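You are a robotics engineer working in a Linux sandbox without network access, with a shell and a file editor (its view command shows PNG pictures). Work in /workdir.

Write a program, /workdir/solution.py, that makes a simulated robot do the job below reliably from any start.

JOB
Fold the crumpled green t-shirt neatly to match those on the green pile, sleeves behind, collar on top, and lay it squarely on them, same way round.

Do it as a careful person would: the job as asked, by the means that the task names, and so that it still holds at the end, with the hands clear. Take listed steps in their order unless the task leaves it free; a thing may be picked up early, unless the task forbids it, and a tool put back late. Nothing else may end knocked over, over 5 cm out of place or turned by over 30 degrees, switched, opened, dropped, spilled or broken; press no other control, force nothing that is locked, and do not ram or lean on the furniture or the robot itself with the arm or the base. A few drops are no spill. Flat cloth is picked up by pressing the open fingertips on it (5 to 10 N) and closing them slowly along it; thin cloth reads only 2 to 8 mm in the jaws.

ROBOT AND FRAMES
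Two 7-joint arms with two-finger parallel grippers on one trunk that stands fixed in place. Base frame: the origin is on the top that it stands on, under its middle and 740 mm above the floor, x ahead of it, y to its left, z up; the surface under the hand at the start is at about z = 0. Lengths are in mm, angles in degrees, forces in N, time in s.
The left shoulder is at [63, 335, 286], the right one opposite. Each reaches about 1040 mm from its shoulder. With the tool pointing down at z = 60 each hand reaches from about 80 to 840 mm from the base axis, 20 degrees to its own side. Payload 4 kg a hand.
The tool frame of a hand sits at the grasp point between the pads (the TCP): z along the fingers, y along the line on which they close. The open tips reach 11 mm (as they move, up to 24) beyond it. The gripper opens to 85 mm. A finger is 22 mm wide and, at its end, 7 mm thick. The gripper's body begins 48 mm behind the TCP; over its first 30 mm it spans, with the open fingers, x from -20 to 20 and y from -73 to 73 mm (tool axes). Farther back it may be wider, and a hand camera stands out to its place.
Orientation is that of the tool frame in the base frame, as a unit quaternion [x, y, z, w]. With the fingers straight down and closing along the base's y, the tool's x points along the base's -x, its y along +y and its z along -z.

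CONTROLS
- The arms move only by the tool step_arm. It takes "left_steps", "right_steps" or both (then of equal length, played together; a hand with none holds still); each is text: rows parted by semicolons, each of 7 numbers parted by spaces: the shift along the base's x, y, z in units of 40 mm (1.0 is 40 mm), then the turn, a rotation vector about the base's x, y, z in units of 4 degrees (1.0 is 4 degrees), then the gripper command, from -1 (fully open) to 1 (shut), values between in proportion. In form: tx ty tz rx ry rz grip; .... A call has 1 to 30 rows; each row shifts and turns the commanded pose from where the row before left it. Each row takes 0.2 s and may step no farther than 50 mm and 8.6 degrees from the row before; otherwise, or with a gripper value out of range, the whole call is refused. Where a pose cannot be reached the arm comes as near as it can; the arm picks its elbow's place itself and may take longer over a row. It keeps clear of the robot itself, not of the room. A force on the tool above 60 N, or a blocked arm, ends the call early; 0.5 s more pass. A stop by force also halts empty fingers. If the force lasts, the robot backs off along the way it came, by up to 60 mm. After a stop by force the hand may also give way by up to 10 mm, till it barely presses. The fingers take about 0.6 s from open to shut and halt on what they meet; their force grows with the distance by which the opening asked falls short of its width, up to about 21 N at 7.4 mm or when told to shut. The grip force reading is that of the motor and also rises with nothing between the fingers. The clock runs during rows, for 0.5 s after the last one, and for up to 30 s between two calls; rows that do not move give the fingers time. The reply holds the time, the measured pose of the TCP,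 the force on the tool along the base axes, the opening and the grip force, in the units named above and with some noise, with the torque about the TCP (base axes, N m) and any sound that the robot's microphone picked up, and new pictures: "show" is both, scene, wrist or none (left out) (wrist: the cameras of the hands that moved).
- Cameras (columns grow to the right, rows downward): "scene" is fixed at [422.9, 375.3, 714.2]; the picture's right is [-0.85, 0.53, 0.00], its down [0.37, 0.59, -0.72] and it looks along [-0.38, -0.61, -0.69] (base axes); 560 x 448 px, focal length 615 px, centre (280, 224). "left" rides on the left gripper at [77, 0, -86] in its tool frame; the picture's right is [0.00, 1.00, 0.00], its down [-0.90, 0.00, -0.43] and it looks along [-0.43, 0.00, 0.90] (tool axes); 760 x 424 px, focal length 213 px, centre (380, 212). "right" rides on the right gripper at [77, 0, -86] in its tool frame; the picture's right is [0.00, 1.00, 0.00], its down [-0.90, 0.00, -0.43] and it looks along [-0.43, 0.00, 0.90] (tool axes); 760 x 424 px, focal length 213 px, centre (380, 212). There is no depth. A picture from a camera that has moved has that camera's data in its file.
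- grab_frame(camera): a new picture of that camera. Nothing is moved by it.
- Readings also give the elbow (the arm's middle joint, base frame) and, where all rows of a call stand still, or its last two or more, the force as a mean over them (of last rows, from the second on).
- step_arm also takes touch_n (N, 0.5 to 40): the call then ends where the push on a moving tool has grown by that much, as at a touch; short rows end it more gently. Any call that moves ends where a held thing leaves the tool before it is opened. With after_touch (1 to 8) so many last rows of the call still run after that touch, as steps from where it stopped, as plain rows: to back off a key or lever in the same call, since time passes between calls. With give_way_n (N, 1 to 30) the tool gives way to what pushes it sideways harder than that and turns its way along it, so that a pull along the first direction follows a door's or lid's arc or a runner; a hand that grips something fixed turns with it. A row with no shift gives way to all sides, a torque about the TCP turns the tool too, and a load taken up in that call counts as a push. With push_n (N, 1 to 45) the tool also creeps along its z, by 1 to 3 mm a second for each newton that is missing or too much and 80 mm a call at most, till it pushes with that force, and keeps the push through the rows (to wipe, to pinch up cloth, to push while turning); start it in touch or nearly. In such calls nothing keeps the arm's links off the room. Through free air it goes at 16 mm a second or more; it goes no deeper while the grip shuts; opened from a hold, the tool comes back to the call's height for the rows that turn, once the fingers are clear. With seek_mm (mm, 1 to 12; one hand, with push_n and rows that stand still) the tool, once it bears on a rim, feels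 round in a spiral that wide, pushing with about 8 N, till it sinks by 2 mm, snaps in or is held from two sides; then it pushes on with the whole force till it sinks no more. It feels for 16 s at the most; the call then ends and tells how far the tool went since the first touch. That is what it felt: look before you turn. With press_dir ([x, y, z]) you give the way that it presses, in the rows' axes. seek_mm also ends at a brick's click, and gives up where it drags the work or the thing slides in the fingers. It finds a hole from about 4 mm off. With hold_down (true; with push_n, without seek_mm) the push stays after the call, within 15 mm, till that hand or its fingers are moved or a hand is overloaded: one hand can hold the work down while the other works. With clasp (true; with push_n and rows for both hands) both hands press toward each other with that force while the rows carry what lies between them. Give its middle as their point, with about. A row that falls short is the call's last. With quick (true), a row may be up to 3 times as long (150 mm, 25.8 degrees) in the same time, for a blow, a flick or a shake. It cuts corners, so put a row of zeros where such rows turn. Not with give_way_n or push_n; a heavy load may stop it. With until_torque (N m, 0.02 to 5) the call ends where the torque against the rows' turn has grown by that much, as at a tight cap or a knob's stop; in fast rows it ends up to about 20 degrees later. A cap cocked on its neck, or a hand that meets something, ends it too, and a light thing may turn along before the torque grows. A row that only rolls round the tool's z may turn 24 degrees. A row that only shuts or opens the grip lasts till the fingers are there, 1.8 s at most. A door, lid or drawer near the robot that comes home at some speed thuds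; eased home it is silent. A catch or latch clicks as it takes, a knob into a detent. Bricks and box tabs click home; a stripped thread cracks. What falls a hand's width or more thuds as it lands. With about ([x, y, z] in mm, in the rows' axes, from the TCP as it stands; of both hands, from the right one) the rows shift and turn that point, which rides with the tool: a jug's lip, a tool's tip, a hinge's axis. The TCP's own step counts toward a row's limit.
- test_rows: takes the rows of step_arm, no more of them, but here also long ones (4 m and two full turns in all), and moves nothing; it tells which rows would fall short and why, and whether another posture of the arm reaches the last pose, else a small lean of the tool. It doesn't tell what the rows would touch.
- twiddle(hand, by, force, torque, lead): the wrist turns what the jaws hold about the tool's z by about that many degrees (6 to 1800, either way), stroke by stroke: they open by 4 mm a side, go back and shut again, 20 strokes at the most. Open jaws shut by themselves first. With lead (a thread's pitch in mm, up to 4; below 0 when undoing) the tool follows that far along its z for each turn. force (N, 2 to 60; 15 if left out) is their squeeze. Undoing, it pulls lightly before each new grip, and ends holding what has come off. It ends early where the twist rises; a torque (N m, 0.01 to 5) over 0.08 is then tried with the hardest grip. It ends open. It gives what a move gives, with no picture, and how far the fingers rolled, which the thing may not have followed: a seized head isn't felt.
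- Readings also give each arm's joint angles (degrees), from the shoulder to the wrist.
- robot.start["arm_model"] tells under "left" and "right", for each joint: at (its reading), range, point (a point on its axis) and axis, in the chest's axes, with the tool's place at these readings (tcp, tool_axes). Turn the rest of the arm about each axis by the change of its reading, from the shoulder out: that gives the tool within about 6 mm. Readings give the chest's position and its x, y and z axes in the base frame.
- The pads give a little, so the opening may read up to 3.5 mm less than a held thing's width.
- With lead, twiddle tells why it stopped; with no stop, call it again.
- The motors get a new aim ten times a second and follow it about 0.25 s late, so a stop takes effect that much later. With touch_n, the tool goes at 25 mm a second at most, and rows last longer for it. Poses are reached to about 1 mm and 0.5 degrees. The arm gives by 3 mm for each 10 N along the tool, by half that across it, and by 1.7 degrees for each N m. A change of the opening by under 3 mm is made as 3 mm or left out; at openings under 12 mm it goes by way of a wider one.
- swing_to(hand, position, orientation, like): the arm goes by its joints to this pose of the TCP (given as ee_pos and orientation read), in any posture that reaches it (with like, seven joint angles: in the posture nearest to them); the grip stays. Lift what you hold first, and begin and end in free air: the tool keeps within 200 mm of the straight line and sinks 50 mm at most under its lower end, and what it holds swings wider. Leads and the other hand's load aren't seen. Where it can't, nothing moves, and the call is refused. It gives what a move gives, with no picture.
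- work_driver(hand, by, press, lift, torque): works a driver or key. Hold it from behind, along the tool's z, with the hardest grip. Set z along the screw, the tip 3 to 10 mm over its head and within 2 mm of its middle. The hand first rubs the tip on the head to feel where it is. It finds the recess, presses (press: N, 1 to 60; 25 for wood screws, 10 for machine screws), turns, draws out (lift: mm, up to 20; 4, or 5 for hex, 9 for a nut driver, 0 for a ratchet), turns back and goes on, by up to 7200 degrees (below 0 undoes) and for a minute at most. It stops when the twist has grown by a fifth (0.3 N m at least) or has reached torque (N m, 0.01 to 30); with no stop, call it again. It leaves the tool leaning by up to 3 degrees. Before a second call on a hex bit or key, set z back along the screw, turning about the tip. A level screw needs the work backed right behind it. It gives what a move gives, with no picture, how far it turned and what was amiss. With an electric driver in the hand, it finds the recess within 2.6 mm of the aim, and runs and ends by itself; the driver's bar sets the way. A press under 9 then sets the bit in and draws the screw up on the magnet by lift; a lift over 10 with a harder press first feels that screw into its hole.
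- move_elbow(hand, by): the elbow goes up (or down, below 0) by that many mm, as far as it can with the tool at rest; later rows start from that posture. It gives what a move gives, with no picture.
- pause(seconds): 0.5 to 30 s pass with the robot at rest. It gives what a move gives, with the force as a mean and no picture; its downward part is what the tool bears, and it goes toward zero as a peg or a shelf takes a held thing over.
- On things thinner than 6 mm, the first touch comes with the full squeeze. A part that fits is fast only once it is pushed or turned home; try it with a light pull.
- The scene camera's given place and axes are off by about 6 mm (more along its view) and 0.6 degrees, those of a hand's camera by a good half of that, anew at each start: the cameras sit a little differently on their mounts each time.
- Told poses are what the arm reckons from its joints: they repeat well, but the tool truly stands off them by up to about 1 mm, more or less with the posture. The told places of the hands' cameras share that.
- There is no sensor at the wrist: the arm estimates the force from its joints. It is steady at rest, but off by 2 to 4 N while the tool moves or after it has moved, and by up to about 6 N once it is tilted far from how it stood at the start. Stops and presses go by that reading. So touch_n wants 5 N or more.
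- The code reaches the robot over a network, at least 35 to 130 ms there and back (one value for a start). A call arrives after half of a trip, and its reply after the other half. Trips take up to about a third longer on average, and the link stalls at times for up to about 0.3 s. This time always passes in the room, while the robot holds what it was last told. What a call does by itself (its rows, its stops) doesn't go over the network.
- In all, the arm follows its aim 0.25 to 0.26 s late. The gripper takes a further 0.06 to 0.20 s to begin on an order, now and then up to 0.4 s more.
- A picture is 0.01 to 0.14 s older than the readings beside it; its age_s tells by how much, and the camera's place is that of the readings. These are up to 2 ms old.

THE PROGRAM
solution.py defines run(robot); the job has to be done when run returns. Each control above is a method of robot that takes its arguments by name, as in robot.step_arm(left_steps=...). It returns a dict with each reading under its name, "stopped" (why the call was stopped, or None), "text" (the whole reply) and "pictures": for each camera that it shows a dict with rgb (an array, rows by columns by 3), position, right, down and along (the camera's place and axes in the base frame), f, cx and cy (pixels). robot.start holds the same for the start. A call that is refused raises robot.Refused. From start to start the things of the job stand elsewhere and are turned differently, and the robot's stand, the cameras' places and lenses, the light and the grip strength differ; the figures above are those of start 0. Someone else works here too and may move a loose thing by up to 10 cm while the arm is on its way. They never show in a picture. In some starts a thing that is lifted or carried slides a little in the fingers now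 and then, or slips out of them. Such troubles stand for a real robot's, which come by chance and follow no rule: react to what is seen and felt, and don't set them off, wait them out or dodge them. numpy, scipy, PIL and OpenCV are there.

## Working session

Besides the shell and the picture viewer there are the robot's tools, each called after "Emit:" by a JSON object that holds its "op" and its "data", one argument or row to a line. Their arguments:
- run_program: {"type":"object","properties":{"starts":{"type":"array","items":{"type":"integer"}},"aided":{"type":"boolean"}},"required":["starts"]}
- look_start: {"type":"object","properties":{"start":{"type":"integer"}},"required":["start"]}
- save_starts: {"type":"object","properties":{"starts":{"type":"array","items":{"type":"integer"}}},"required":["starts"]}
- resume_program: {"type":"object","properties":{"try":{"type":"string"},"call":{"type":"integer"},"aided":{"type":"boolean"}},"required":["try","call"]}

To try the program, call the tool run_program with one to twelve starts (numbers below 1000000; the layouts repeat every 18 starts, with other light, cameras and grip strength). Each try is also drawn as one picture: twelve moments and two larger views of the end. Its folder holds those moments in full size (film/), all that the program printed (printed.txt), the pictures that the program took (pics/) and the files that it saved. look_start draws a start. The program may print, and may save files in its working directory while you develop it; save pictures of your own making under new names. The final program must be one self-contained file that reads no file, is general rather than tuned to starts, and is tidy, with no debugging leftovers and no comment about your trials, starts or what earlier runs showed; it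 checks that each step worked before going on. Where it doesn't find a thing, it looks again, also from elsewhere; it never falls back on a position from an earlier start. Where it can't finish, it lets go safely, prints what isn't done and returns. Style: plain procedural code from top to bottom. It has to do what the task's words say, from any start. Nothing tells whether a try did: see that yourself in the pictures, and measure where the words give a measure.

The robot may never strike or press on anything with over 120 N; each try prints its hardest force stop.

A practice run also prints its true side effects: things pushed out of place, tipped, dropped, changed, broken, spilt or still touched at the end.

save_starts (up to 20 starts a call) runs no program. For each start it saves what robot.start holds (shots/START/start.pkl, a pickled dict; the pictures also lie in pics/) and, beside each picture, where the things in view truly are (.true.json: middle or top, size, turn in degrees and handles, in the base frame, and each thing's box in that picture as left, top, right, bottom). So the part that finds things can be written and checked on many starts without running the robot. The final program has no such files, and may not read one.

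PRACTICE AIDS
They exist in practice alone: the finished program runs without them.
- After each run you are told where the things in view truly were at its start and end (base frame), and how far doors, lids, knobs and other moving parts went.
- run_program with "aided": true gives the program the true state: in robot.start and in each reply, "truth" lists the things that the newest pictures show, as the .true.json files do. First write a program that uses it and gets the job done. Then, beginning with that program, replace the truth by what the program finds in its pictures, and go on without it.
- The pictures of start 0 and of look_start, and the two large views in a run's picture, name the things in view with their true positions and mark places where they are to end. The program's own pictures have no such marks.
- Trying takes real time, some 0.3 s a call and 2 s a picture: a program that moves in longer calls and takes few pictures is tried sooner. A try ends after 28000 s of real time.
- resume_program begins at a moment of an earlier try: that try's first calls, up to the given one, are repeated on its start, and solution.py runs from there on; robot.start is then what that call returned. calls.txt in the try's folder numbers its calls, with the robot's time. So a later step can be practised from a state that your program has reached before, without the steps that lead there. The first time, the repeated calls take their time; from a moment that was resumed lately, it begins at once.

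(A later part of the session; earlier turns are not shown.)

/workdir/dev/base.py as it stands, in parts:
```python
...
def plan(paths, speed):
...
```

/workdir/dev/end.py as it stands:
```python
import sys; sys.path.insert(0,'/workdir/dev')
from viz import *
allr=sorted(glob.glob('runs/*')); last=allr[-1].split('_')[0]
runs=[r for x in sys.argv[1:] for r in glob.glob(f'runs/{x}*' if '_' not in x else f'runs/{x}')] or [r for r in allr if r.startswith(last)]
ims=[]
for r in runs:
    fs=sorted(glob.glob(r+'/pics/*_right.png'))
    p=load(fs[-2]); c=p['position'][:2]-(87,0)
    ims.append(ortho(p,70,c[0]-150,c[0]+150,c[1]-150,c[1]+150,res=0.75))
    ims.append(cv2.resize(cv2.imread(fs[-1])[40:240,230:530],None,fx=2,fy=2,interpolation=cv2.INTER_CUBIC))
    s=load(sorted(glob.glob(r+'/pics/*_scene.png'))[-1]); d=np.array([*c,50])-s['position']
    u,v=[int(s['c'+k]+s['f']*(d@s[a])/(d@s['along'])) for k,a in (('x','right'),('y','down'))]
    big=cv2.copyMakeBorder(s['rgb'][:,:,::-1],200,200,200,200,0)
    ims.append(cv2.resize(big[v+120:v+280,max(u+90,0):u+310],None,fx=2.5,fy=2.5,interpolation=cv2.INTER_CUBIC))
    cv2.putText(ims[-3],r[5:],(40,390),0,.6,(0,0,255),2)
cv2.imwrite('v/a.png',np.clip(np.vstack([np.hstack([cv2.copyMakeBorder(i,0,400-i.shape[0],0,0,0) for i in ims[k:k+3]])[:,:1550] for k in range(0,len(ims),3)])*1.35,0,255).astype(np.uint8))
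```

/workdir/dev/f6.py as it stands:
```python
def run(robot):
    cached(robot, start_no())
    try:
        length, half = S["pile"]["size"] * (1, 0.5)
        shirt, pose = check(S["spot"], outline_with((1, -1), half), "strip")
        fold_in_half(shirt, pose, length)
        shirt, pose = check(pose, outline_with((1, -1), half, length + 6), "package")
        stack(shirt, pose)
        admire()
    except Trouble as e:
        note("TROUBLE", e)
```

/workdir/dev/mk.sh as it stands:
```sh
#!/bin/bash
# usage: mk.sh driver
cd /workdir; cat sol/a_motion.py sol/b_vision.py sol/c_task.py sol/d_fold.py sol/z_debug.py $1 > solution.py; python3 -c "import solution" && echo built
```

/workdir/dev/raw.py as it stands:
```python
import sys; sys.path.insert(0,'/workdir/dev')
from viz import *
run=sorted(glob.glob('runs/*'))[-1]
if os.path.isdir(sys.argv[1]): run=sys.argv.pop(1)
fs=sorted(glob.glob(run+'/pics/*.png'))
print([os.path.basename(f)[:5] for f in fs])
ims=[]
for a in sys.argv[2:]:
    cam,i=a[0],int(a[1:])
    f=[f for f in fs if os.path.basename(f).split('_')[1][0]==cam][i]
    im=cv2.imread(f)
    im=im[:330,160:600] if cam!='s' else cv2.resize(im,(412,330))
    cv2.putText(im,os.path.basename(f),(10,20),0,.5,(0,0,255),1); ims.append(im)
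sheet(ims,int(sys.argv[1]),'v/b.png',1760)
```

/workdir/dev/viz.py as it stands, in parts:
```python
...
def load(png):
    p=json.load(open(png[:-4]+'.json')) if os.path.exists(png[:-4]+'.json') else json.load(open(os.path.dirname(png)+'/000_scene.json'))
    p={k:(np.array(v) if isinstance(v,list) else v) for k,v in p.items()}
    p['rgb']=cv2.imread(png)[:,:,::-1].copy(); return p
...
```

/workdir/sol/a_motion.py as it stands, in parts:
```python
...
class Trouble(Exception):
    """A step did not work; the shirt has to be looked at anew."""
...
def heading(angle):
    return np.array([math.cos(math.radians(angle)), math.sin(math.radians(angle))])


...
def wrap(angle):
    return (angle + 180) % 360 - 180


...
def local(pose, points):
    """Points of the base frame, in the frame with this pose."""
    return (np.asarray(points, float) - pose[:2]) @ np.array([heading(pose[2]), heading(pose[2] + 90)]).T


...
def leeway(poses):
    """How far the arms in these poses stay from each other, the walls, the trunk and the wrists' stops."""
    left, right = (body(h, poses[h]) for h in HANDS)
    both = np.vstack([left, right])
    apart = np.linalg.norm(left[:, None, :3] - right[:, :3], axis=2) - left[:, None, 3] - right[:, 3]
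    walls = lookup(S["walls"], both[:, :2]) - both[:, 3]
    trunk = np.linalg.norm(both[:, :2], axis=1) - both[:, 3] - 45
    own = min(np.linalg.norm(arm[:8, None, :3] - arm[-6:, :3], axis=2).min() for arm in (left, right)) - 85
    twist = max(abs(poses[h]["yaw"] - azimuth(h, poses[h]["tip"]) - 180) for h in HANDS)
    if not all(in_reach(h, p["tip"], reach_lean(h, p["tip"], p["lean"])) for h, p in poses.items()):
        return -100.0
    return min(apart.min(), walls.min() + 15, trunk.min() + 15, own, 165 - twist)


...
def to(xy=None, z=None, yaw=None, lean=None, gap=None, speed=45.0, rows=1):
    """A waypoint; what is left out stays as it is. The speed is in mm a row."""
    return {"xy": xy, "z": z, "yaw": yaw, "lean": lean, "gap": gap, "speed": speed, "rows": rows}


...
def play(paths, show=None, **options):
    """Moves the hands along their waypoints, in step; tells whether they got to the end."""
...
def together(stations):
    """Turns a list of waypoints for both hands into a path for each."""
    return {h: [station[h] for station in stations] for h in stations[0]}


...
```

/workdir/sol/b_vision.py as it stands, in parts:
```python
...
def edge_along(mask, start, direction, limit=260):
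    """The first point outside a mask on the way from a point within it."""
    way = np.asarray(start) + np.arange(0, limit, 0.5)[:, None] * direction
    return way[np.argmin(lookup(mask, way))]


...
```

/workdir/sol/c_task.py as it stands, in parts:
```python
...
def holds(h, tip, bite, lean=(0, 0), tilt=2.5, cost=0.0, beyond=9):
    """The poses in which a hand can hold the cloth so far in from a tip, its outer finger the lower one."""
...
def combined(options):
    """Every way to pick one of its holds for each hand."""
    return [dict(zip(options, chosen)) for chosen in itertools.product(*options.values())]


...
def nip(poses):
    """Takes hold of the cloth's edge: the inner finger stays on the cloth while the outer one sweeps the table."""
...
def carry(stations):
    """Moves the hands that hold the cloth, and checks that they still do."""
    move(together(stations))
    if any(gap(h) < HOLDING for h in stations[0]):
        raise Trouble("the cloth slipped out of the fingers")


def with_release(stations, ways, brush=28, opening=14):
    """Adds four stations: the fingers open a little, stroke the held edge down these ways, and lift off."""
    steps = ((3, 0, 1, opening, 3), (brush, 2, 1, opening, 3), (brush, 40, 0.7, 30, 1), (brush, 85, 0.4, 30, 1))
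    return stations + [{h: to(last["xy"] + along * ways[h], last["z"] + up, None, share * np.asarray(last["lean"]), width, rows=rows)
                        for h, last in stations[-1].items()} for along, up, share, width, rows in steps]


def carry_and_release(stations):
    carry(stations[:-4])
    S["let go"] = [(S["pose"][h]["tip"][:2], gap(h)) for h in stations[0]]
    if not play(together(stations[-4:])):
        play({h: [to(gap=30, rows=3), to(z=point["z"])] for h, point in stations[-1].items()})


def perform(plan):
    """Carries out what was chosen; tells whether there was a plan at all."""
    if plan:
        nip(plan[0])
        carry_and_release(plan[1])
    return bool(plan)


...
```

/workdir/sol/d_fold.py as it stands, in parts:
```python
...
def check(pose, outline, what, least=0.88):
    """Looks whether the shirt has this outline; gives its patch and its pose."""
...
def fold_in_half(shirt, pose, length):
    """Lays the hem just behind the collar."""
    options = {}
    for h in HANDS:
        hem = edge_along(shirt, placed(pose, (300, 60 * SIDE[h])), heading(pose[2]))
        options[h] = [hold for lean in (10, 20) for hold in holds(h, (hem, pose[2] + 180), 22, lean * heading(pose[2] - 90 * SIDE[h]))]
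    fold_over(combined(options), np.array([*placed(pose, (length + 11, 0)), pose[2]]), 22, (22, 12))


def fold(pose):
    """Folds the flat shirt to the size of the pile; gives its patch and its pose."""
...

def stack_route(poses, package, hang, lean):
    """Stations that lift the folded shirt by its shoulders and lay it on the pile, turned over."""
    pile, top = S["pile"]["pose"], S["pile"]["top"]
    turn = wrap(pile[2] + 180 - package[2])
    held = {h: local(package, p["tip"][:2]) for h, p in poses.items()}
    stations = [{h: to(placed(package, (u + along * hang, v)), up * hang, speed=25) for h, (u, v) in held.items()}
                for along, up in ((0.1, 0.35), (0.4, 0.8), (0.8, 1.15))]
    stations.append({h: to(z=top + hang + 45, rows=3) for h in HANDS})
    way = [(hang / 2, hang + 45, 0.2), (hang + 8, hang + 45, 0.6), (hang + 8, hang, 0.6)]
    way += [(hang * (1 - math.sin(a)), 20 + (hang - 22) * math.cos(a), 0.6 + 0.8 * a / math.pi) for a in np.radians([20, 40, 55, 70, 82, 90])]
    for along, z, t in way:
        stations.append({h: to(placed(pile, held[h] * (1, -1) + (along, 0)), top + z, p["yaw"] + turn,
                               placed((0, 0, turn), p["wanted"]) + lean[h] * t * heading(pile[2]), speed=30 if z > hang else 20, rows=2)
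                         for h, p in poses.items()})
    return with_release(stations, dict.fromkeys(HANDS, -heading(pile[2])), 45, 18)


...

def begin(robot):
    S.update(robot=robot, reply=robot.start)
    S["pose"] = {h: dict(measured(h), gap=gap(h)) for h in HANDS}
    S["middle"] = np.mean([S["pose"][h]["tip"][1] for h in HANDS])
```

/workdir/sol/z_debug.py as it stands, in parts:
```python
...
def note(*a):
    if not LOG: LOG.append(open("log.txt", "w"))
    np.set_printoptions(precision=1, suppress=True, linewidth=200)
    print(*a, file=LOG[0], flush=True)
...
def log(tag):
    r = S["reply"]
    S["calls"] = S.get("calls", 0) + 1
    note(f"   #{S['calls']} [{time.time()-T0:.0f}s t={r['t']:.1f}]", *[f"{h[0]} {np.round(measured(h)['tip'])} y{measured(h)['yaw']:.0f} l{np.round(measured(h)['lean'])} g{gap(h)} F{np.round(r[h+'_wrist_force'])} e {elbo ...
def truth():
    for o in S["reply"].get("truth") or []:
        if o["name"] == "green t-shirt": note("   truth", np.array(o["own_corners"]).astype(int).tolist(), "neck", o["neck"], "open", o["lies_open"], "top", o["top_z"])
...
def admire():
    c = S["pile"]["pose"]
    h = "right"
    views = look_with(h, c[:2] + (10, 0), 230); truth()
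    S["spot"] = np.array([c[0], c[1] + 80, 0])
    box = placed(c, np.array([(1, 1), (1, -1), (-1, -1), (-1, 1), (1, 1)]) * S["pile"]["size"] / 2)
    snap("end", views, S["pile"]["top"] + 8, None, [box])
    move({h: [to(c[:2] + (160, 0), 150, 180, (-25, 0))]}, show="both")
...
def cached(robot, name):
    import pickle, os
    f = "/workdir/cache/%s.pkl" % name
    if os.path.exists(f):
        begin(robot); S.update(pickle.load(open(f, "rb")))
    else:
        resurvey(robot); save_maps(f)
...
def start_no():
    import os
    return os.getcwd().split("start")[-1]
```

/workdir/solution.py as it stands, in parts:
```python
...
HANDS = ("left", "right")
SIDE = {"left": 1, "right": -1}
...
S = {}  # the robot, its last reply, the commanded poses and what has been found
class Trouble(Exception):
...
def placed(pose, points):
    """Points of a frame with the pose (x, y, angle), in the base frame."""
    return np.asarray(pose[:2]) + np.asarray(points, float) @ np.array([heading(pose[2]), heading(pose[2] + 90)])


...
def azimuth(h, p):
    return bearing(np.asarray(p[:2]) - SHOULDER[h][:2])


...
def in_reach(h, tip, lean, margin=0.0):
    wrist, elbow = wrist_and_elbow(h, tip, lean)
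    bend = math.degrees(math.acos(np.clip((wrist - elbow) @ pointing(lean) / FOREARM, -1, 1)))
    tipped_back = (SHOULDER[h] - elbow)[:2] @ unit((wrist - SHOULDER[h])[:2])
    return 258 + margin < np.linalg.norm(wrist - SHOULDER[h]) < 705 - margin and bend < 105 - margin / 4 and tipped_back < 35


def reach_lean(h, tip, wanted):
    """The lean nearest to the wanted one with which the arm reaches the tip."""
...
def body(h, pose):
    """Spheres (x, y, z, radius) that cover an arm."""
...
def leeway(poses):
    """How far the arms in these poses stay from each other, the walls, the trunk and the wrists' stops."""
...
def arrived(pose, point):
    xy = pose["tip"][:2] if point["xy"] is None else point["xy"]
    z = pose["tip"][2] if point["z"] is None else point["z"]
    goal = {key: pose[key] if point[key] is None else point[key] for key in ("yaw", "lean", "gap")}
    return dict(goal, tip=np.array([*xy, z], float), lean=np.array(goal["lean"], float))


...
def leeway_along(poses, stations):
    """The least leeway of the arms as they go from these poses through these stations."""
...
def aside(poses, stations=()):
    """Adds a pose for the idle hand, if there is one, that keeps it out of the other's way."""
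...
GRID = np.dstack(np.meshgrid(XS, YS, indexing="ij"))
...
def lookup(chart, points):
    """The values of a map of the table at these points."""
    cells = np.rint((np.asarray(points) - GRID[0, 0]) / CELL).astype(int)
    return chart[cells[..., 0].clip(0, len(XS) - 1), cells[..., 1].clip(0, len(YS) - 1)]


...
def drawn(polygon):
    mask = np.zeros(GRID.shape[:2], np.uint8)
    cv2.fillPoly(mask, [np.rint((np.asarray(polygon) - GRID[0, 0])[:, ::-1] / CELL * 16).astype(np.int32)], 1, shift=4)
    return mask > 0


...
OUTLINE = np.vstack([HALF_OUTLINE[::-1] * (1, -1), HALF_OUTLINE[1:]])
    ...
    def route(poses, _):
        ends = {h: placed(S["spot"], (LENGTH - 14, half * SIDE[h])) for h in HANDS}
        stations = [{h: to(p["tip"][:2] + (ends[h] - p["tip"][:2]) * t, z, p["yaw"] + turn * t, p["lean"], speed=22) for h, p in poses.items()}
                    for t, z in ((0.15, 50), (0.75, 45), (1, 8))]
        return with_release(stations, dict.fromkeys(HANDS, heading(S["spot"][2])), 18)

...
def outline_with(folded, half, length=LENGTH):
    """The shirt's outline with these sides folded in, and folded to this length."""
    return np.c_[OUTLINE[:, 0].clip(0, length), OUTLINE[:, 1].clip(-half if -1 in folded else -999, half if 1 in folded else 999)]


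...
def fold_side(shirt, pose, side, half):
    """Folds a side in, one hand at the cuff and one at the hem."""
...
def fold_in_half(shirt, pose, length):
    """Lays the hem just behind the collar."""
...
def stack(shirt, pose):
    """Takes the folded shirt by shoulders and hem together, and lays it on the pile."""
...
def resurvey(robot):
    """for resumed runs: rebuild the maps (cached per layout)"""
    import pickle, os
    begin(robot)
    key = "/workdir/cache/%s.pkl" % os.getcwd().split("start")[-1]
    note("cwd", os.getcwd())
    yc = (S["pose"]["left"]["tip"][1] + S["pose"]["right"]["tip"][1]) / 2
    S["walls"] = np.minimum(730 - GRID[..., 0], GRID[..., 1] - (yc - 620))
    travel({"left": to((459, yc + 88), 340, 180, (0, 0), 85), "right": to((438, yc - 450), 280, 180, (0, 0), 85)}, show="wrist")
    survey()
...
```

```bash
cd /workdir; python3 - <<'E'
import pickle,glob
s=pickle.load(open(glob.glob('shots/0/start.pkl')[0],'rb'))
for h in ('left','right'):
    m=s['arm_model'][h]
    print(h,{k:v for k,v in m.items() if k!='joints'} if isinstance(m,dict) else '')
    for j in (m['joints'] if 'joints' in m else m): print(j)
E
cat > dev/t6.py <<'E'
# offline: explain the best plans of an op
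import sys,time; sys.path.insert(0,'/workdir')
import solution as M
from solution import *
def parts(poses):
    left, right = (body(h, poses[h]) for h in HANDS)
    both = np.vstack([left, right])
    apart = np.linalg.norm(left[:, None, :3] - right[:, :3], axis=2) - left[:, None, 3] - right[:, 3]
    walls = lookup(S["walls"], both[:, :2]) - both[:, 3]
    trunk = np.linalg.norm(both[:, :2], axis=1) - both[:, 3] - 45
    own = min(np.linalg.norm(arm[:8, None, :3] - arm[-6:, :3], axis=2).min() for arm in (left, right)) - 85
    twist = max(abs(poses[h]["yaw"] - azimuth(h, poses[h]["tip"]) - 180) for h in HANDS)
    r=all(in_reach(h, p["tip"], reach_lean(h, p["tip"], p["lean"])) for h, p in poses.items())
    d=dict(apart=apart.min(),walls=walls.min()+15,trunk=trunk.min()+15,own=own,twist=165-twist,reach=100 if r else -100)
    k=min(d,key=d.get)
    return f"{k}{d[k]:.0f}"+(str(tuple(int(v) for v in np.unravel_index(apart.argmin(),apart.shape))).replace(' ','') if k=="apart" else "")
def choose(choices, route, variants=(None,)):
    res=[]
    for held in choices:
        if leeway(aside(held))>0:
            for v in variants:
                st=route(held,v); poses=aside(held,st)
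                res.append((leeway_along(poses,st),v,poses,st))
    print(len(choices),len(res))
    for room,v,poses,st in sorted(res,key=lambda r:-r[0])[:int(sys.argv[3])]:
        print("  ",round(room),v,[(round(p["yaw"]),p["lean"]) for p in poses.values()])
        out=[parts(poses)]
        for s in st:
            poses={h: arrived(poses[h], s[h]) if h in s else poses[h] for h in HANDS}; out.append(parts(poses))
        print("      "," ".join(out))
M.choose=choose
M.note=lambda *a: print(*a)
np.set_printoptions(precision=0,suppress=True)
for gy,gx in eval(sys.argv[2]):
    yc=gy+420
    S["walls"]=np.minimum(690+gx-284-GRID[...,0],GRID[...,1]-(gy-203)); S["room"]=S["walls"]; S["middle"]=yc
    S["pile"]={"pose":np.array([gx,gy,180.]),"size":np.array([197,177.]),"top":60}
    pose=np.array([225.+(gx-284)/4,yc,0])
    print("==",gy,gx)
    def rest():
        S["pose"]={h:{"tip":np.array([430,yc+150*SIDE[h],400.]),"yaw":180.,"lean":np.zeros(2),"tilt":np.zeros(2),"gap":85.} for h in HANDS}
    for name,f in [x for x in (("+",lambda:fold_side(drawn(placed(pose,OUTLINE)),pose,1,88)),("-",lambda:fold_side(drawn(placed(pose,OUTLINE)),pose,-1,88)),("B",lambda:fold_in_half(drawn(placed(pose,outline_with([1,-1],88))),pose,197)),("T",lambda:stack(drawn(placed(pose,outline_with([1,-1],88,197))),pose))) if x[0] in sys.argv[1]]:
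        rest(); t=time.time(); print(name,end=" ")
        try: f()
        except Trouble as e: pass
E
python3 dev/t6.py B "[(-632,284),(-582,334),(-282,284)]" 3; grep -h "^spot" runs/*/log.txt | sort | uniq -c
```

```text
left {'at': [31.92, 26.93, -9.55, 61.52, 4.36, 91.8, 139.65], 'range': [[-175.0, 175.0], [-126.0, 126.0], [-175.0, 175.0], [2.0, 145.0], [-175.0, 175.0], [-117.0, 117.0], [-175.0, 175.0]], 'point': [[60.0, 330.0, -128.3], [62.8, 334.6, 0.0], [147.1, 289.6, 187.6], [223.8, 234.4, 375.6], [378.6, 94.8, 382.9], [459.2, 26.1, 386.3], [459.3, 26.0, 218.9]], 'axis': [[0.0, 0.0, -1.0], [0.5288, 0.8488, 0.0], [0.3844, -0.2395, 0.8915], [0.647, 0.7588, -0.0752], [0.7621, -0.6466, 0.0325], [0.6469, 0.7626, 0.0009], [0.0014, 0.0, -1.0]], 'slides': [False, False, False, False, False, False, False], 'tcp': [459.5, 26.0, 76.8], 'tool_axes': [[-1.0, -0.0007, -0.0014], [-0.0007, 1.0, 0.0], [0.0014, 0.0, -1.0]]}
at
range
point
axis
slides
tcp
tool_axes
right {'at': [0.55, 18.54, 38.89, 88.53, -11.77, 77.03, -140.51], 'range': [[-175.0, 175.0], [-126.0, 126.0], [-175.0, 175.0], [2.0, 145.0], [-175.0, 175.0], [-117.0, 117.0], [-175.0, 175.0]], 'point': [[60.0, -330.0, -128.3], [60.1, -335.4, 0.0], [127.0, -341.1, 199.5], [197.6, -335.5, 397.7], [358.1, -459.8, 349.9], [437.9, -525.4, 326.3], [438.1, -525.5, 158.9]], 'axis': [[0.0, 0.0, 1.0], [-0.0096, 1.0, 0.0], [-0.3179, -0.0031, -0.9481], [0.5878, 0.784, -0.1996], [-0.7519, 0.6204, 0.223], [0.6363, 0.7714, -0.0008], [-0.0006, 0.0016, 1.0]], 'slides': [False, False, False, False, False, False, False], 'tcp': [438.2, -525.7, 16.8], 'tool_axes': [[-1.0, 0.0004, -0.0006], [0.0004, 1.0, -0.0016], [0.0006, -0.0016, -1.0]]}
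at
range
point
axis
slides
tcp
tool_axes
== -632 284
B 16 26
   6 22 [(270, array([ -3., -10.])), (90, array([-2., 10.]))]
       twist33 twist31 twist28 twist22 twist16 twist11 twist9 twist9 twist6 twist6 twist6
   6 12 [(270, array([ -3., -10.])), (90, array([-2., 10.]))]
       twist33 twist31 twist28 twist22 twist16 twist11 twist9 twist9 twist6 twist6 twist6
   6 22 [(270, array([ -3., -10.])), (90, array([-2., 20.]))]
       twist33 twist31 twist28 twist22 twist16 twist11 twist9 twist9 twist6 twist6 twist6
== -582 334
B 16 26
   10 22 [(270, array([ -3., -10.])), (90, array([-2., 10.]))]
       twist36 twist35 twist32 twist26 twist20 twist15 twist13 twist12 twist10 twist10 twist10
   10 12 [(270, array([ -3., -10.])), (90, array([-2., 10.]))]
       twist36 twist35 twist32 twist26 twist20 twist15 twist13 twist12 twist10 twist10 twist10
   10 22 [(270, array([ -3., -10.])), (90, array([-2., 20.]))]
       twist36 twist35 twist32 twist26 twist20 twist15 twist13 twist12 twist10 twist10 twist10
== -282 284
B 16 26
   9 22 [(270, array([ -3., -10.])), (90, array([-2., 10.]))]
       twist37 twist36 twist33 twist27 twist20 twist15 twist13 twist12 twist9 twist9 twist9
   9 12 [(270, array([ -3., -10.])), (90, array([-2., 10.]))]
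       twist37 twist36 twist33 twist27 twist20 twist15 twist13 twist12 twist9 twist9 twist9
   9 22 [(270, array([ -3., -10.])), (90, array([-2., 20.]))]
       twist37 twist36 twist33 twist27 twist20 twist15 twist13 twist12 twist9 twist9 twist9
      2 spot [ 212. -212.    0.]
      1 spot [124.  44.   0.]
      4 spot [228. -60.   0.]
      1 spot [228. 124.   0.]
      2 spot [236.  36.   0.]
      2 spot [236. -60.   0.]
      1 spot [244.  44.   0.]
```

```bash
cd /workdir; python3 - <<'E'
import re
p='sol/a_motion.py'; s=open(p).read()
s=s.replace("own, 165 - twist)","own, 2 * (170 - twist))")
open(p,'w').write(s)
p='dev/t6.py'; s=open(p).read()
s=s.replace("twist=165-twist","twist=2*(170-twist)")
open(p,'w').write(s)
p='sol/d_fold.py'; s=open(p).read()
a=s.index("def stack_route"); b=s.index("def begin")
s=s[:a]+'''def stack_route(poses, package, hang, leans):
    """Stations that lift the folded shirt by its shoulders and lay it on the pile, turned over.

    Each hand has two leans for the pile: one toward the other hand, and one back toward the fold.
    """
    pile, top = S["pile"]["pose"], S["pile"]["top"]
    turn = wrap(pile[2] + 180 - package[2])
    held = {h: local(package, p["tip"][:2]) for h, p in poses.items()}
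    stations = [{h: to(placed(package, (u + along * hang, v)), up * hang, speed=25) for h, (u, v) in held.items()}
                for along, up in ((0.1, 0.35), (0.4, 0.8), (0.8, 1.15))]
    stations.append({h: to(z=top + hang + 45, rows=3) for h in HANDS})
    way = [(hang / 2, hang + 45, 0.2), (hang + 8, hang + 45, 0.6), (hang + 8, hang, 0.6)]
    way += [(hang * (1 - math.sin(a)), 20 + (hang - 22) * math.cos(a), 0.6 + 0.8 * a / math.pi) for a in np.radians([20, 40, 55, 70, 82, 90])]
    for along, z, t in way:
        stations.append({h: to(placed(pile, held[h] * (1, -1) + (along, 0)), top + z, p["yaw"] + turn,
                               placed((0, 0, pile[2]), (t * leans[h][1], SIDE[h] * leans[h][0])), speed=30 if z > hang else 20, rows=2)
                         for h, p in poses.items()})
    return with_release(stations, dict.fromkeys(HANDS, -heading(pile[2])), 45, 18)


def stack(shirt, pose):
    """Takes the folded shirt by shoulders and hem together, and lays it on the pile."""
    flat = local(pose, GRID[shirt])
    low, high = flat.min(axis=0), flat.max(axis=0)
    package = np.array([*placed(pose, (low + high) / 2), pose[2]])
    options = {}
    for h in HANDS:
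        edge = edge_along(shirt, placed(package, (0, 62 * SIDE[h])), heading(pose[2] + 180))
        options[h] = [hold for skew in (0, 15) for lean in (0, 10) for hold in
                      holds(h, (edge, pose[2] - skew * SIDE[h]), 44, lean * heading(pose[2] - (90 + skew) * SIDE[h]), 5, skew / 3, -8)]
    leans = [{"left": (left, back), "right": (right, 28)} for back in (28, 10) for left, right in ((10, 10), (22, 0), (0, 22), (36, 0))]
    if not perform(choose(combined(options), lambda held, lean: stack_route(held, package, high[0] - low[0] - 47, lean), leans)):
        raise Trouble("the hands cannot both reach the pile")


'''+s[b:]
open(p,'w').write(s)
E
dev/mk.sh dev/f6.py; time python3 dev/t5.py BT;  python3 dev/t6.py T "[(-632,284),(-482,284),(-282,284)]" 2
```

```text
built
== -632 284
B   chosen 8 -20 22 [(270, array([ -3., -10.])), (90, array([-2., 10.]))]
T   chosen 23 -36 42 [(90, array([  5., -10.])), (105, array([-2., 28.]))]
== -582 334
B   chosen 8 -27 29 [(270, array([ -3., -10.])), (90, array([-2., 10.]))]
T   chosen 24 -28 32 [(255, array([  2., -11.])), (90, array([ 5., -4.]))]
== -482 284
B   chosen 12 -36 38 [(270, array([ -3., -10.])), (90, array([-2., 10.]))]
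T   chosen 66 -24 27 [(255, array([ 5., -1.])), (90, array([5., 0.]))]
== -482 334
B   chosen 12 -39 41 [(270, array([ -3., -10.])), (90, array([-2., 10.]))]
T   chosen 66 -30 35 [(255, array([ 5., -1.])), (90, array([ 5., 10.]))]
== -382 334
B   chosen 8 -43 45 [(270, array([ -3., -10.])), (90, array([-2., 10.]))]
T   chosen 61 -32 38 [(255, array([ 5., -1.])), (105, array([ 2., 11.]))]
== -282 284
B   chosen 8 -27 29 [(270, array([ -3., -10.])), (90, array([-2., 10.]))]
T   chosen 24 -29 33 [(255, array([5., 1.])), (90, array([ 5., 10.]))]
== -632 284
T 64 96
   50 {'left': (22, 28), 'right': (0, 28)} [(90, array([  5., -10.])), (105, array([-2., 28.]))]
       apart50(5,6) apart51(5,3) apart51(5,3) apart51(5,3) apart51(5,3) walls61 apart55(8,20) walls61 walls61 walls61 walls61 walls61 walls61 walls61 walls61 walls61 walls61 walls61
   50 {'left': (36, 28), 'right': (0, 28)} [(90, array([  5., -10.])), (105, array([-2., 28.]))]
       apart50(5,6) apart51(5,3) apart51(5,3) apart51(5,3) apart51(5,3) walls61 walls61 walls61 walls61 walls61 walls61 walls61 walls61 walls61 walls61 walls61 walls61 walls61
== -482 284
T 64 208
   27 {'left': (10, 28), 'right': (10, 28)} [(255, array([ 5., -1.])), (90, array([5., 0.]))]
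       apart28(6,6) apart28(6,6) apart28(6,6) apart28(6,6) apart28(6,6) walls35 twist27 twist27 walls35 walls35 walls35 walls35 walls35 walls35 walls35 walls35 walls41 walls47
   27 {'left': (22, 28), 'right': (0, 28)} [(255, array([ 5., -1.])), (90, array([5., 0.]))]
       apart28(6,6) apart28(6,6) apart28(6,6) apart28(6,6) apart28(6,6) twist39 twist27 twist27 twist36 twist42 twist46 twist48 twist49 twist49 twist50 walls55 walls55 walls55
== -282 284
T 64 128
   33 {'left': (10, 28), 'right': (10, 28)} [(255, array([5., 1.])), (90, array([ 5., 10.]))]
       twist35 twist38 apart47(6,6) apart47(6,6) apart47(6,6) walls35 twist33 twist33 walls35 walls35 walls35 walls35 walls35 walls35 walls35 walls35 walls41 apart44(6,6)
   33 {'left': (22, 28), 'right': (0, 28)} [(255, array([5., 1.])), (90, array([ 5., 10.]))]
       twist35 twist38 apart47(6,6) apart47(6,6) apart47(6,6) twist49 twist33 twist33 twist45 twist53 walls55 walls55 walls55 walls55 walls55 walls55 walls55 apart46(6,6)
real	0m33.342s
user	0m33.336s
sys	0m0.059s
```

```bash
cd /workdir; sed -i 's/(length + 11, 0)/(length + 13, 0)/' sol/d_fold.py; python3 - <<'E'
p='/workdir/sol/d_fold.py'; s=open(p).read()
s=s.replace('''    if not perform(choose(combined(options), lambda held, lean: stack_route(held, package, high[0] - low[0] - 47, lean), leans)):
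''','''    if not perform(choose(combined(options), lambda held, lean: stack_route(held, package, high[0] - low[0] - 47, lean), leans)):
''')
open(p,'w').write(s)
E
cat > dev/f8.py <<'E'
def perform(plan):
    if plan:
        nip(plan[0])
        st = plan[1]
        if len(st) > 14:
            carry(st[:1]); S["reply"] = S["robot"].step_arm(left_steps="0 0 0 0 0 0 1", right_steps="0 0 0 0 0 0 1", show="both"); log("pic")
            carry(st[1:6]); S["reply"] = S["robot"].step_arm(left_steps="0 0 0 0 0 0 1", right_steps="0 0 0 0 0 0 1", show="both"); log("pic")
            carry(st[6:-4]); S["reply"] = S["robot"].step_arm(left_steps="0 0 0 0 0 0 1", right_steps="0 0 0 0 0 0 1", show="both"); log("pic"); truth()
            play(together(st[-4:]), show="both")
        else:
            carry_and_release(st)
    return bool(plan)
def run(robot):
    cached(robot, start_no())
    try:
        length, half = S["pile"]["size"] * (1, 0.5)
        shirt, pose = check(S["spot"], outline_with((1, -1), half), "strip")
        fold_in_half(shirt, pose, length)
        shirt, pose = check(pose, outline_with((1, -1), half, length + 6), "package")
        stack(shirt, pose)
        admire()
    except Trouble as e:
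        note("TROUBLE", e)
E
dev/mk.sh dev/f8.py; rm -f v/a.png v/b.png
```

```text
built
```

Emit:
{"op": "resume_program", "data": {
  "try": "032_start0",
  "call": 82,
  "aided": true
}}

```text
start 0: the program ran to its end; ended at 318 s after 26 calls; force stops 0; side effects: none; picture: runs/041_start0/film.png
truly, at the start (base frame, mm): green t-shirt middle [295.0, -144.0, 22.0], its own corners (two of the hem, then the upper outer ends) [[233.0, -182.0, 17.0], [240.0, -151.0, 2.0], [294.0, -173.0, 1.0], [255.0, -35.0, 1.0]], the middle of its top edge [331.0, -133.0, 4.0], 23% lying open; folded green t-shirt middle [284.0, -482.0, 51.0], turned -90.0 degrees; folded green t-shirt middle [279.0, -481.0, 30.0], turned -89.0 degrees; folded green t-shirt middle [285.0, -487.0, 10.0], turned -91.0 degrees; folded purple t-shirt middle [554.0, -346.0, 30.0], turned -89.0 degrees; folded purple t-shirt middle [560.0, -352.0, 10.0], turned -91.0 degrees; peg basket middle [575.0, 210.0, 25.0], turned -90.0 degrees
truly, at the end (base frame, mm): green t-shirt middle [292.0, -490.0, 75.0], its own corners (two of the hem, then the upper outer ends) [[373.0, -456.0, 72.0], [377.0, -519.0, 71.0], [310.0, -460.0, 69.0], [318.0, -528.0, 79.0]], the middle of its top edge [387.0, -483.0, 66.0], 27% lying open; folded green t-shirt middle [284.0, -482.0, 51.0], turned -90.0 degrees; folded purple t-shirt middle [554.0, -346.0, 30.0], turned -89.0 degrees; folded green t-shirt middle [279.0, -481.0, 30.0], turned -89.0 degrees; folded green t-shirt middle [285.0, -487.0, 10.0], turned -91.0 degrees; folded purple t-shirt middle [560.0, -352.0, 10.0], turned -91.0 degrees; guest tray middle [305.0, 430.0, 13.0], turned -90.0 degrees; peg basket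 middle [575.0, 210.0, 25.0], turned -90.0 degrees; guest soap middle [315.0, 642.0, 26.0], turned -94.0 degrees
```

```bash
cd /workdir; tail -24 $(ls -d runs/* | tail -1)/log.txt | cut -c1-230; python3 dev/end.py; python3 dev/raw.py 4 l-6 r-6 l-5 r-5 l-4 r-4 l-3 r-3 s-5 s-4 s-3 s-2
```

```text
   #6 [31s t=261.8] l [591.   5.  17.] y270 l[ -3. -10.] g3.2 F[-1. -1. -0.] e -33 j 32 56 13 69 -25 57 -100 | r [ 595. -115.   18.] y90 l[-2. 10.] g2.8 F[-2.  1. -0.] e -62 j 28 52 22 79 -34 55 -84 |
   #7 [50s t=266.6] l [280.   6.  22.] y270 l[ 22. -10.] g3.2 F[-1.  0.  1.] e -74 j 89 35 26 138 -16 -8 -143 | r [ 277. -116.   22.] y90 l[13.  1.] g2.8 F[-1.  2.  1.] e -55 j 73 29 23 143 -26 2 -119 |
   #8 [56s t=269.3] l [253.   5. 108.] y270 l[ 9. -4.] g30.4 F[ 0.  1. -1.] e -61 j 90 21 33 123 -10 31 -142 | r [ 248. -116.  107.] y90 l[9. 4.] g29.6 F[-0.  0. -1.] e -58 j 99 11 52 140 -12 24 -127 |
   #9 [59s t=272.5] l [423.  91. 400.] y180 l[-0. -0.] g85.2 F[-1. -0.  0.] e -33 j 50 17 26 65 -8 99 -27 | r [ 423. -211.  399.] y180 l[0. 0.] g85.2 F[-3.  2.  0.] e -51 j 57 11 51 76 -9 97 -8 |
   truth [[263, -31, 5], [261, -92, 9], [319, -34, 18], [315, -99, 13]] neck [238.0, -48.0, 2.0] open 0.29 top 35.0
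   #10 [60s t=274.5] l [422.  91. 400.] y180 l[0. 0.] g85.2 F[-2. -0. -1.] e 3 j 33 17 0 64 0 98 -33 | r [ 422. -211.  399.] y180 l[0. 0.] g85.2 F[-3.  2.  1.] e -51 j 57 11 51 76 -9 97 -8 |
   #11 [62s t=277.6] l [422.  91. 400.] y180 l[0. 0.] g85.2 F[-2. -1. -1.] e 4 j 33 17 0 64 0 98 -33 | r [ 422. -211.  400.] y180 l[0. 0.] g85.2 F[-1.  0. -1.] e 5 j 16 9 -2 75 0 96 -18 |
CHECK package [232.7 -56.   -0.1] 0.97 0.931 50:-88/86 110:-88/86 180:-86/84 u 3/205
   chosen 72 -22 24 [(90, array([  5., -10.])), (90, array([ 5., 10.]))]
   #12 [73s t=287.9] l [267.   6. 110.] y90 l[  5. -10.] g36.0 F[-2. -1. -1.] e 40 j 41 19 -19 124 11 27 23 | r [ 277. -118.  110.] y90 l[ 5. 10.] g36.4 F[0. 1. 0.] e 12 j 34 10 -6 137 -8 23 -123 |
   #13 [75s t=289.0] l [266.   7.  30.] y90 l[  5. -10.] g36.0 F[-1. -0.  1.] e 32 j 49 30 -9 129 18 10 16 | r [ 276. -118.   29.] y90 l[4. 9.] g36.4 F[0. 2. 2.] e 29 j 32 26 -9 142 -10 3 -119 |
   #14 [82s t=290.9] l [266.   6.   5.] y90 l[  5. -10.] g36.4 F[-1.  0.  8.] e 21 j 53 34 -5 130 19 4 15 | r [ 278. -118.    4.] y90 l[4. 9.] g37.2 F[-0.  0. 10.] e 29 j 33 32 -8 142 -11 -2 -119 |
   #15 [95s t=293.5] l [283.   6.  18.] y90 l[  5. -10.] g4.4 F[-1.  0.  0.] e 31 j 48 33 -8 128 20 9 17 | r [ 292. -118.   17.] y90 l[ 5. 10.] g5.6 F[-0.  2. -0.] e 34 j 29 30 -10 142 -10 -1 -117 |
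   #16 [100s t=294.6] l [298.   6.  55.] y90 l[  5. -10.] g4.4 F[-1. -1. -0.] e 46 j 40 28 -16 124 18 18 21 | r [ 308. -118.   54.] y90 l[ 5. 10.] g5.6 F[ 0.  1. -1.] e 26 j 27 22 -9 138 -10 10 -116 |
   #17 [104s t=295.4] l [298.   6.  55.] y90 l[  5. -10.] g4.4 F[-2. -1. -0.] e 46 j 40 28 -16 124 18 18 21 | r [ 308. -118.   54.] y90 l[ 5. 10.] g5.6 F[-1.  1. -1.] e 26 j 27 22 -9 137 -10 10 -116 |
   #18 [128s t=302.2] l [ 178. -427.  254.] y92 l[-15. -24.] g4.4 F[-1. -2.  1.] e 52 j 64 56 -30 34 6 72 10 | r [ 168. -551.  254.] y92 l[-17.  10.] g5.6 F[2. 1. 1.] e -24 j -27 8 31 108 5 82 -32 |
   #19 [132s t=303.0] l [ 177. -427.  254.] y92 l[-14. -24.] g4.4 F[-0. -1.  1.] e 51 j 65 56 -30 34 6 72 10 | r [ 168. -551.  254.] y92 l[-17.   9.] g5.6 F[2. 1. 2.] e -24 j -27 8 31 108 5 82 -32 |
   #20 [154s t=307.4] l [ 340. -421.   74.] y92 l[-20. -32.] g4.4 F[-1. -2.  2.] e 66 j 48 74 -36 35 0 59 34 | r [ 331. -546.   74.] y92 l[-28.   9.] g5.6 F[ 0. -1.  5.] e -69 j -18 45 24 94 -6 72 -46 |
   #21 [160s t=308.1] l [ 340. -421.   75.] y92 l[-20. -32.] g4.4 F[-1. -2.  2.] e 66 j 48 74 -36 35 0 59 34 | r [ 331. -546.   74.] y92 l[-28.   9.] g5.6 F[ 0. -0.  5.] e -69 j -18 45 24 94 -6 72 -46 |
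   truth [[341, -445, 95], [327, -532, 88], [306, -461, 70], [298, -529, 81]] neck [335.0, -474.0, 88.0] open 0.23 top 122.0
   #22 [174s t=311.0] l [ 385. -420.  159.] y92 l[ -2. -27.] g30.4 F[-2. -1.  1.] e 45 j 55 64 -25 33 9 61 24 | r [ 376. -544.  159.] y92 l[-11.   4.] g30.0 F[ 0. -0. -1.] e -51 j -15 27 24 99 -8 68 -46 |
   #23 [179s t=316.0] l [442. 333. 300.] y180 l[-0. -0.] g84.8 F[ 0. -1. -1.] e 3 j 0 10 1 92 0 78 1 | r [ 295. -486.  229.] y180 l[0. 0.] g84.8 F[-1. -1.  2.] e 4 j -23 0 11 117 0 63 34 |
   truth [[373, -456, 72], [377, -519, 71], [310, -460, 69], [318, -528, 79]] neck [387.0, -483.0, 66.0] open 0.27 top 96.0
   #24 [181s t=318.2] l [442. 332. 300.] y180 l[-0. -0.] g84.8 F[ 0.  1. -1.] e 3 j 0 10 0 92 0 78 1 | r [ 445. -487.  151.] y180 l[-25.   0.] g84.8 F[-1. -0.  2.] e -16 j -13 41 7 78 3 85 18 |
['113_l', '113_r', '114_l', '114_r', '124_l', '124_r', '135_l', '135_r', '135_s', '137_l', '137_r', '137_s', '139_l', '139_r', '139_s', '140_l', '140_r', '140_s', '141_l', '141_r', '142_r', '142_s']
```

View /workdir/v/a.png

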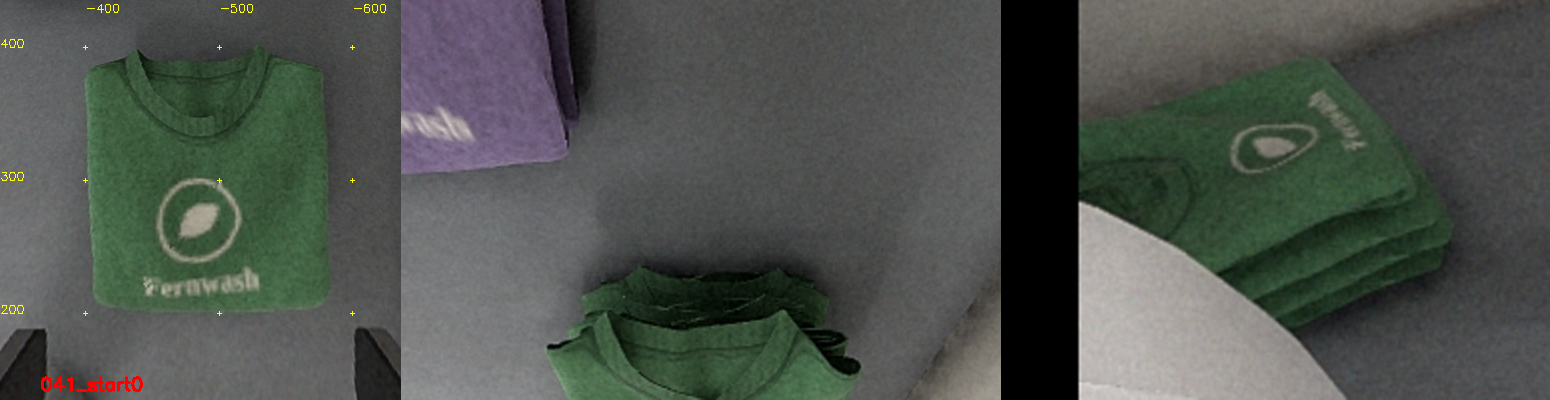

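View /workdir/v/b.png

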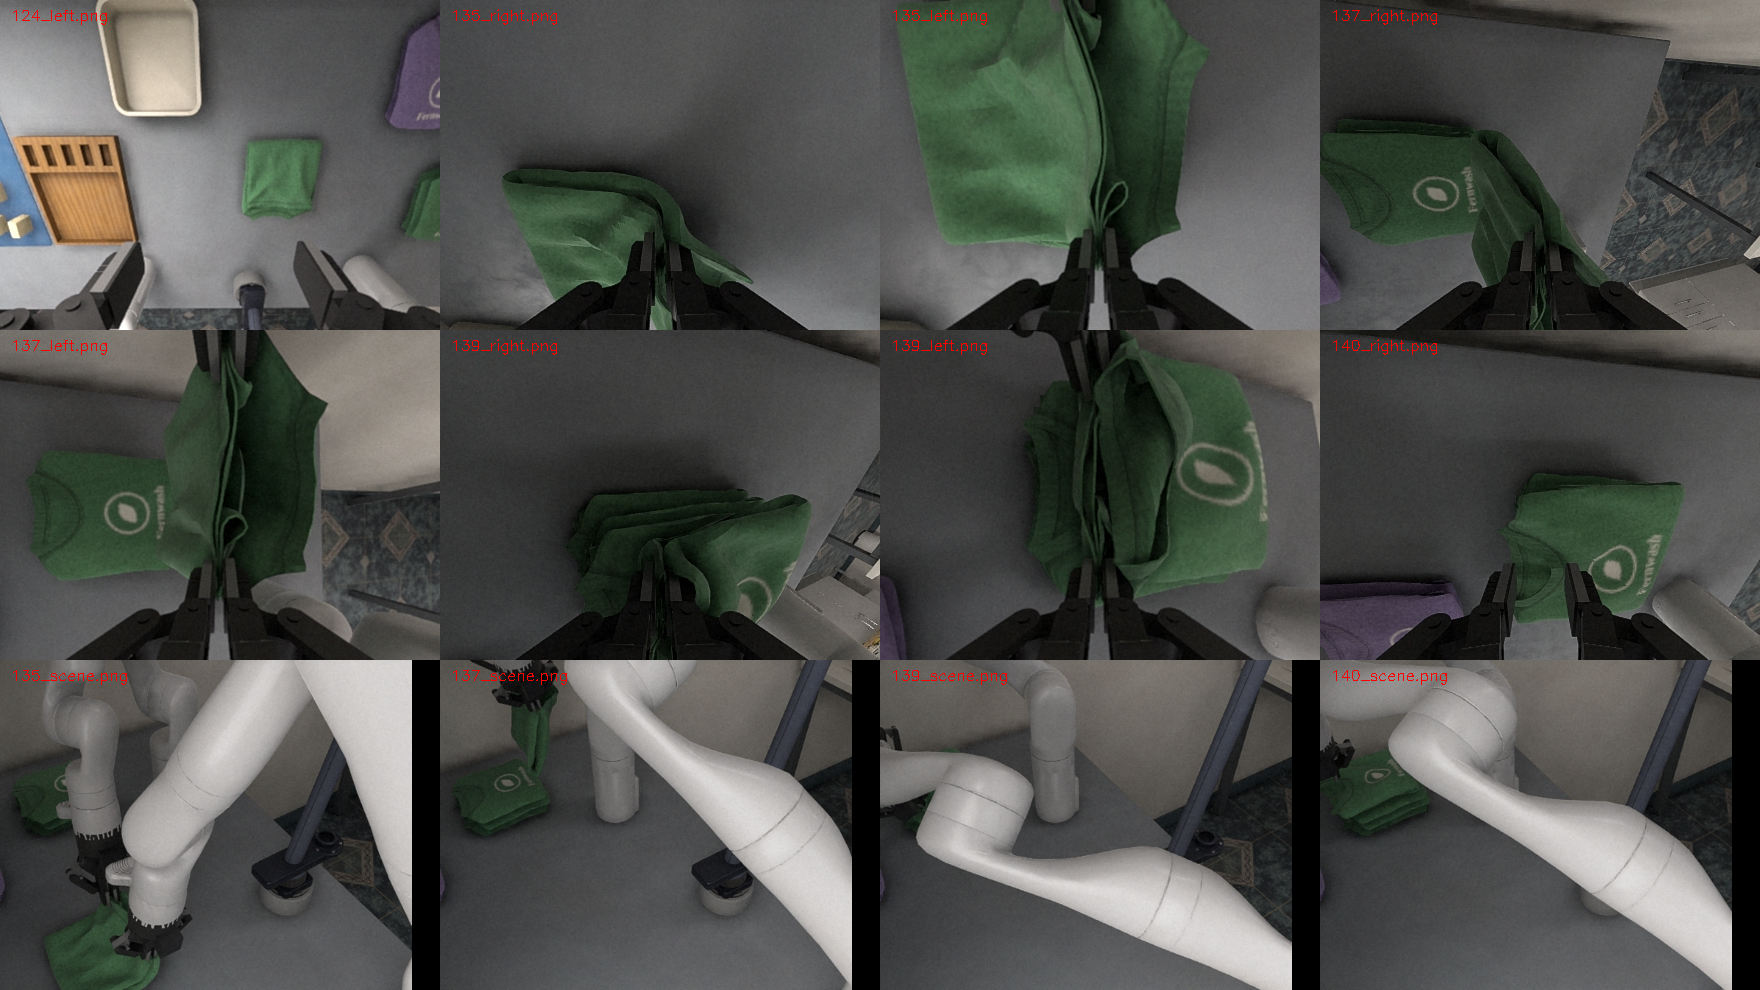

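```bash
cd /workdir; cat dev/snaps.py; ls runs | tail -32 | tr '\n' ' '; python3 dev/snaps.py 027 -c 8 -w 2000
```

```text
import sys; sys.path.insert(0,'/workdir/dev')
from viz import *
import argparse
ap=argparse.ArgumentParser(); ap.add_argument('runs',nargs='*'); ap.add_argument('-c',type=int,default=4); ap.add_argument('-s',default=':'); ap.add_argument('-w',type=int,default=1600); ap.add_argument('-l',type=int,default=0);ap.add_argument('-g',default=None)
a=ap.parse_args()
allr=sorted(glob.glob('runs/*')); last=allr[-1].split('_')[0]
runs=[r for x in a.runs for r in glob.glob(f'runs/{x}*' if '_' not in x else f'runs/{x}')] or [r for r in allr if r.startswith(last)]
ims=[]
for r in runs:
    if a.l:
        print('==',r)
        for l in open(r+'/log.txt'):
            if a.l>1 or not l.startswith('   '): print(l.rstrip()[:260])
    fs=eval('sorted(glob.glob(r+"/snap*.png"))['+a.s+']')
    for f in fs:
        im=cv2.imread(f)
        if im.shape[1]>500: im=cv2.resize(im,None,fx=500/im.shape[1],fy=500/im.shape[1],interpolation=cv2.INTER_AREA)
        cv2.putText(im,r.split('start')[1],(4,im.shape[0]-8),0,.7,(0,255,255),2); ims.append(im)
if ims: sheet(ims,a.c,'v/a.png',a.w)
021_start14 021_start16 021_start3 021_start4 021_start7 021_start9 022_start2 023_start2 024_start0 024_start12 024_start14 024_start4 025_start12 026_start2 027_start0 027_start12 027_start14 027_start4 028_start0 029_start0 030_start0 031_start0 032_start0 033_start0 034_start0 035_start0 036_start0 037_start0 038_start0 039_start0 040_start0 041_start0 
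```

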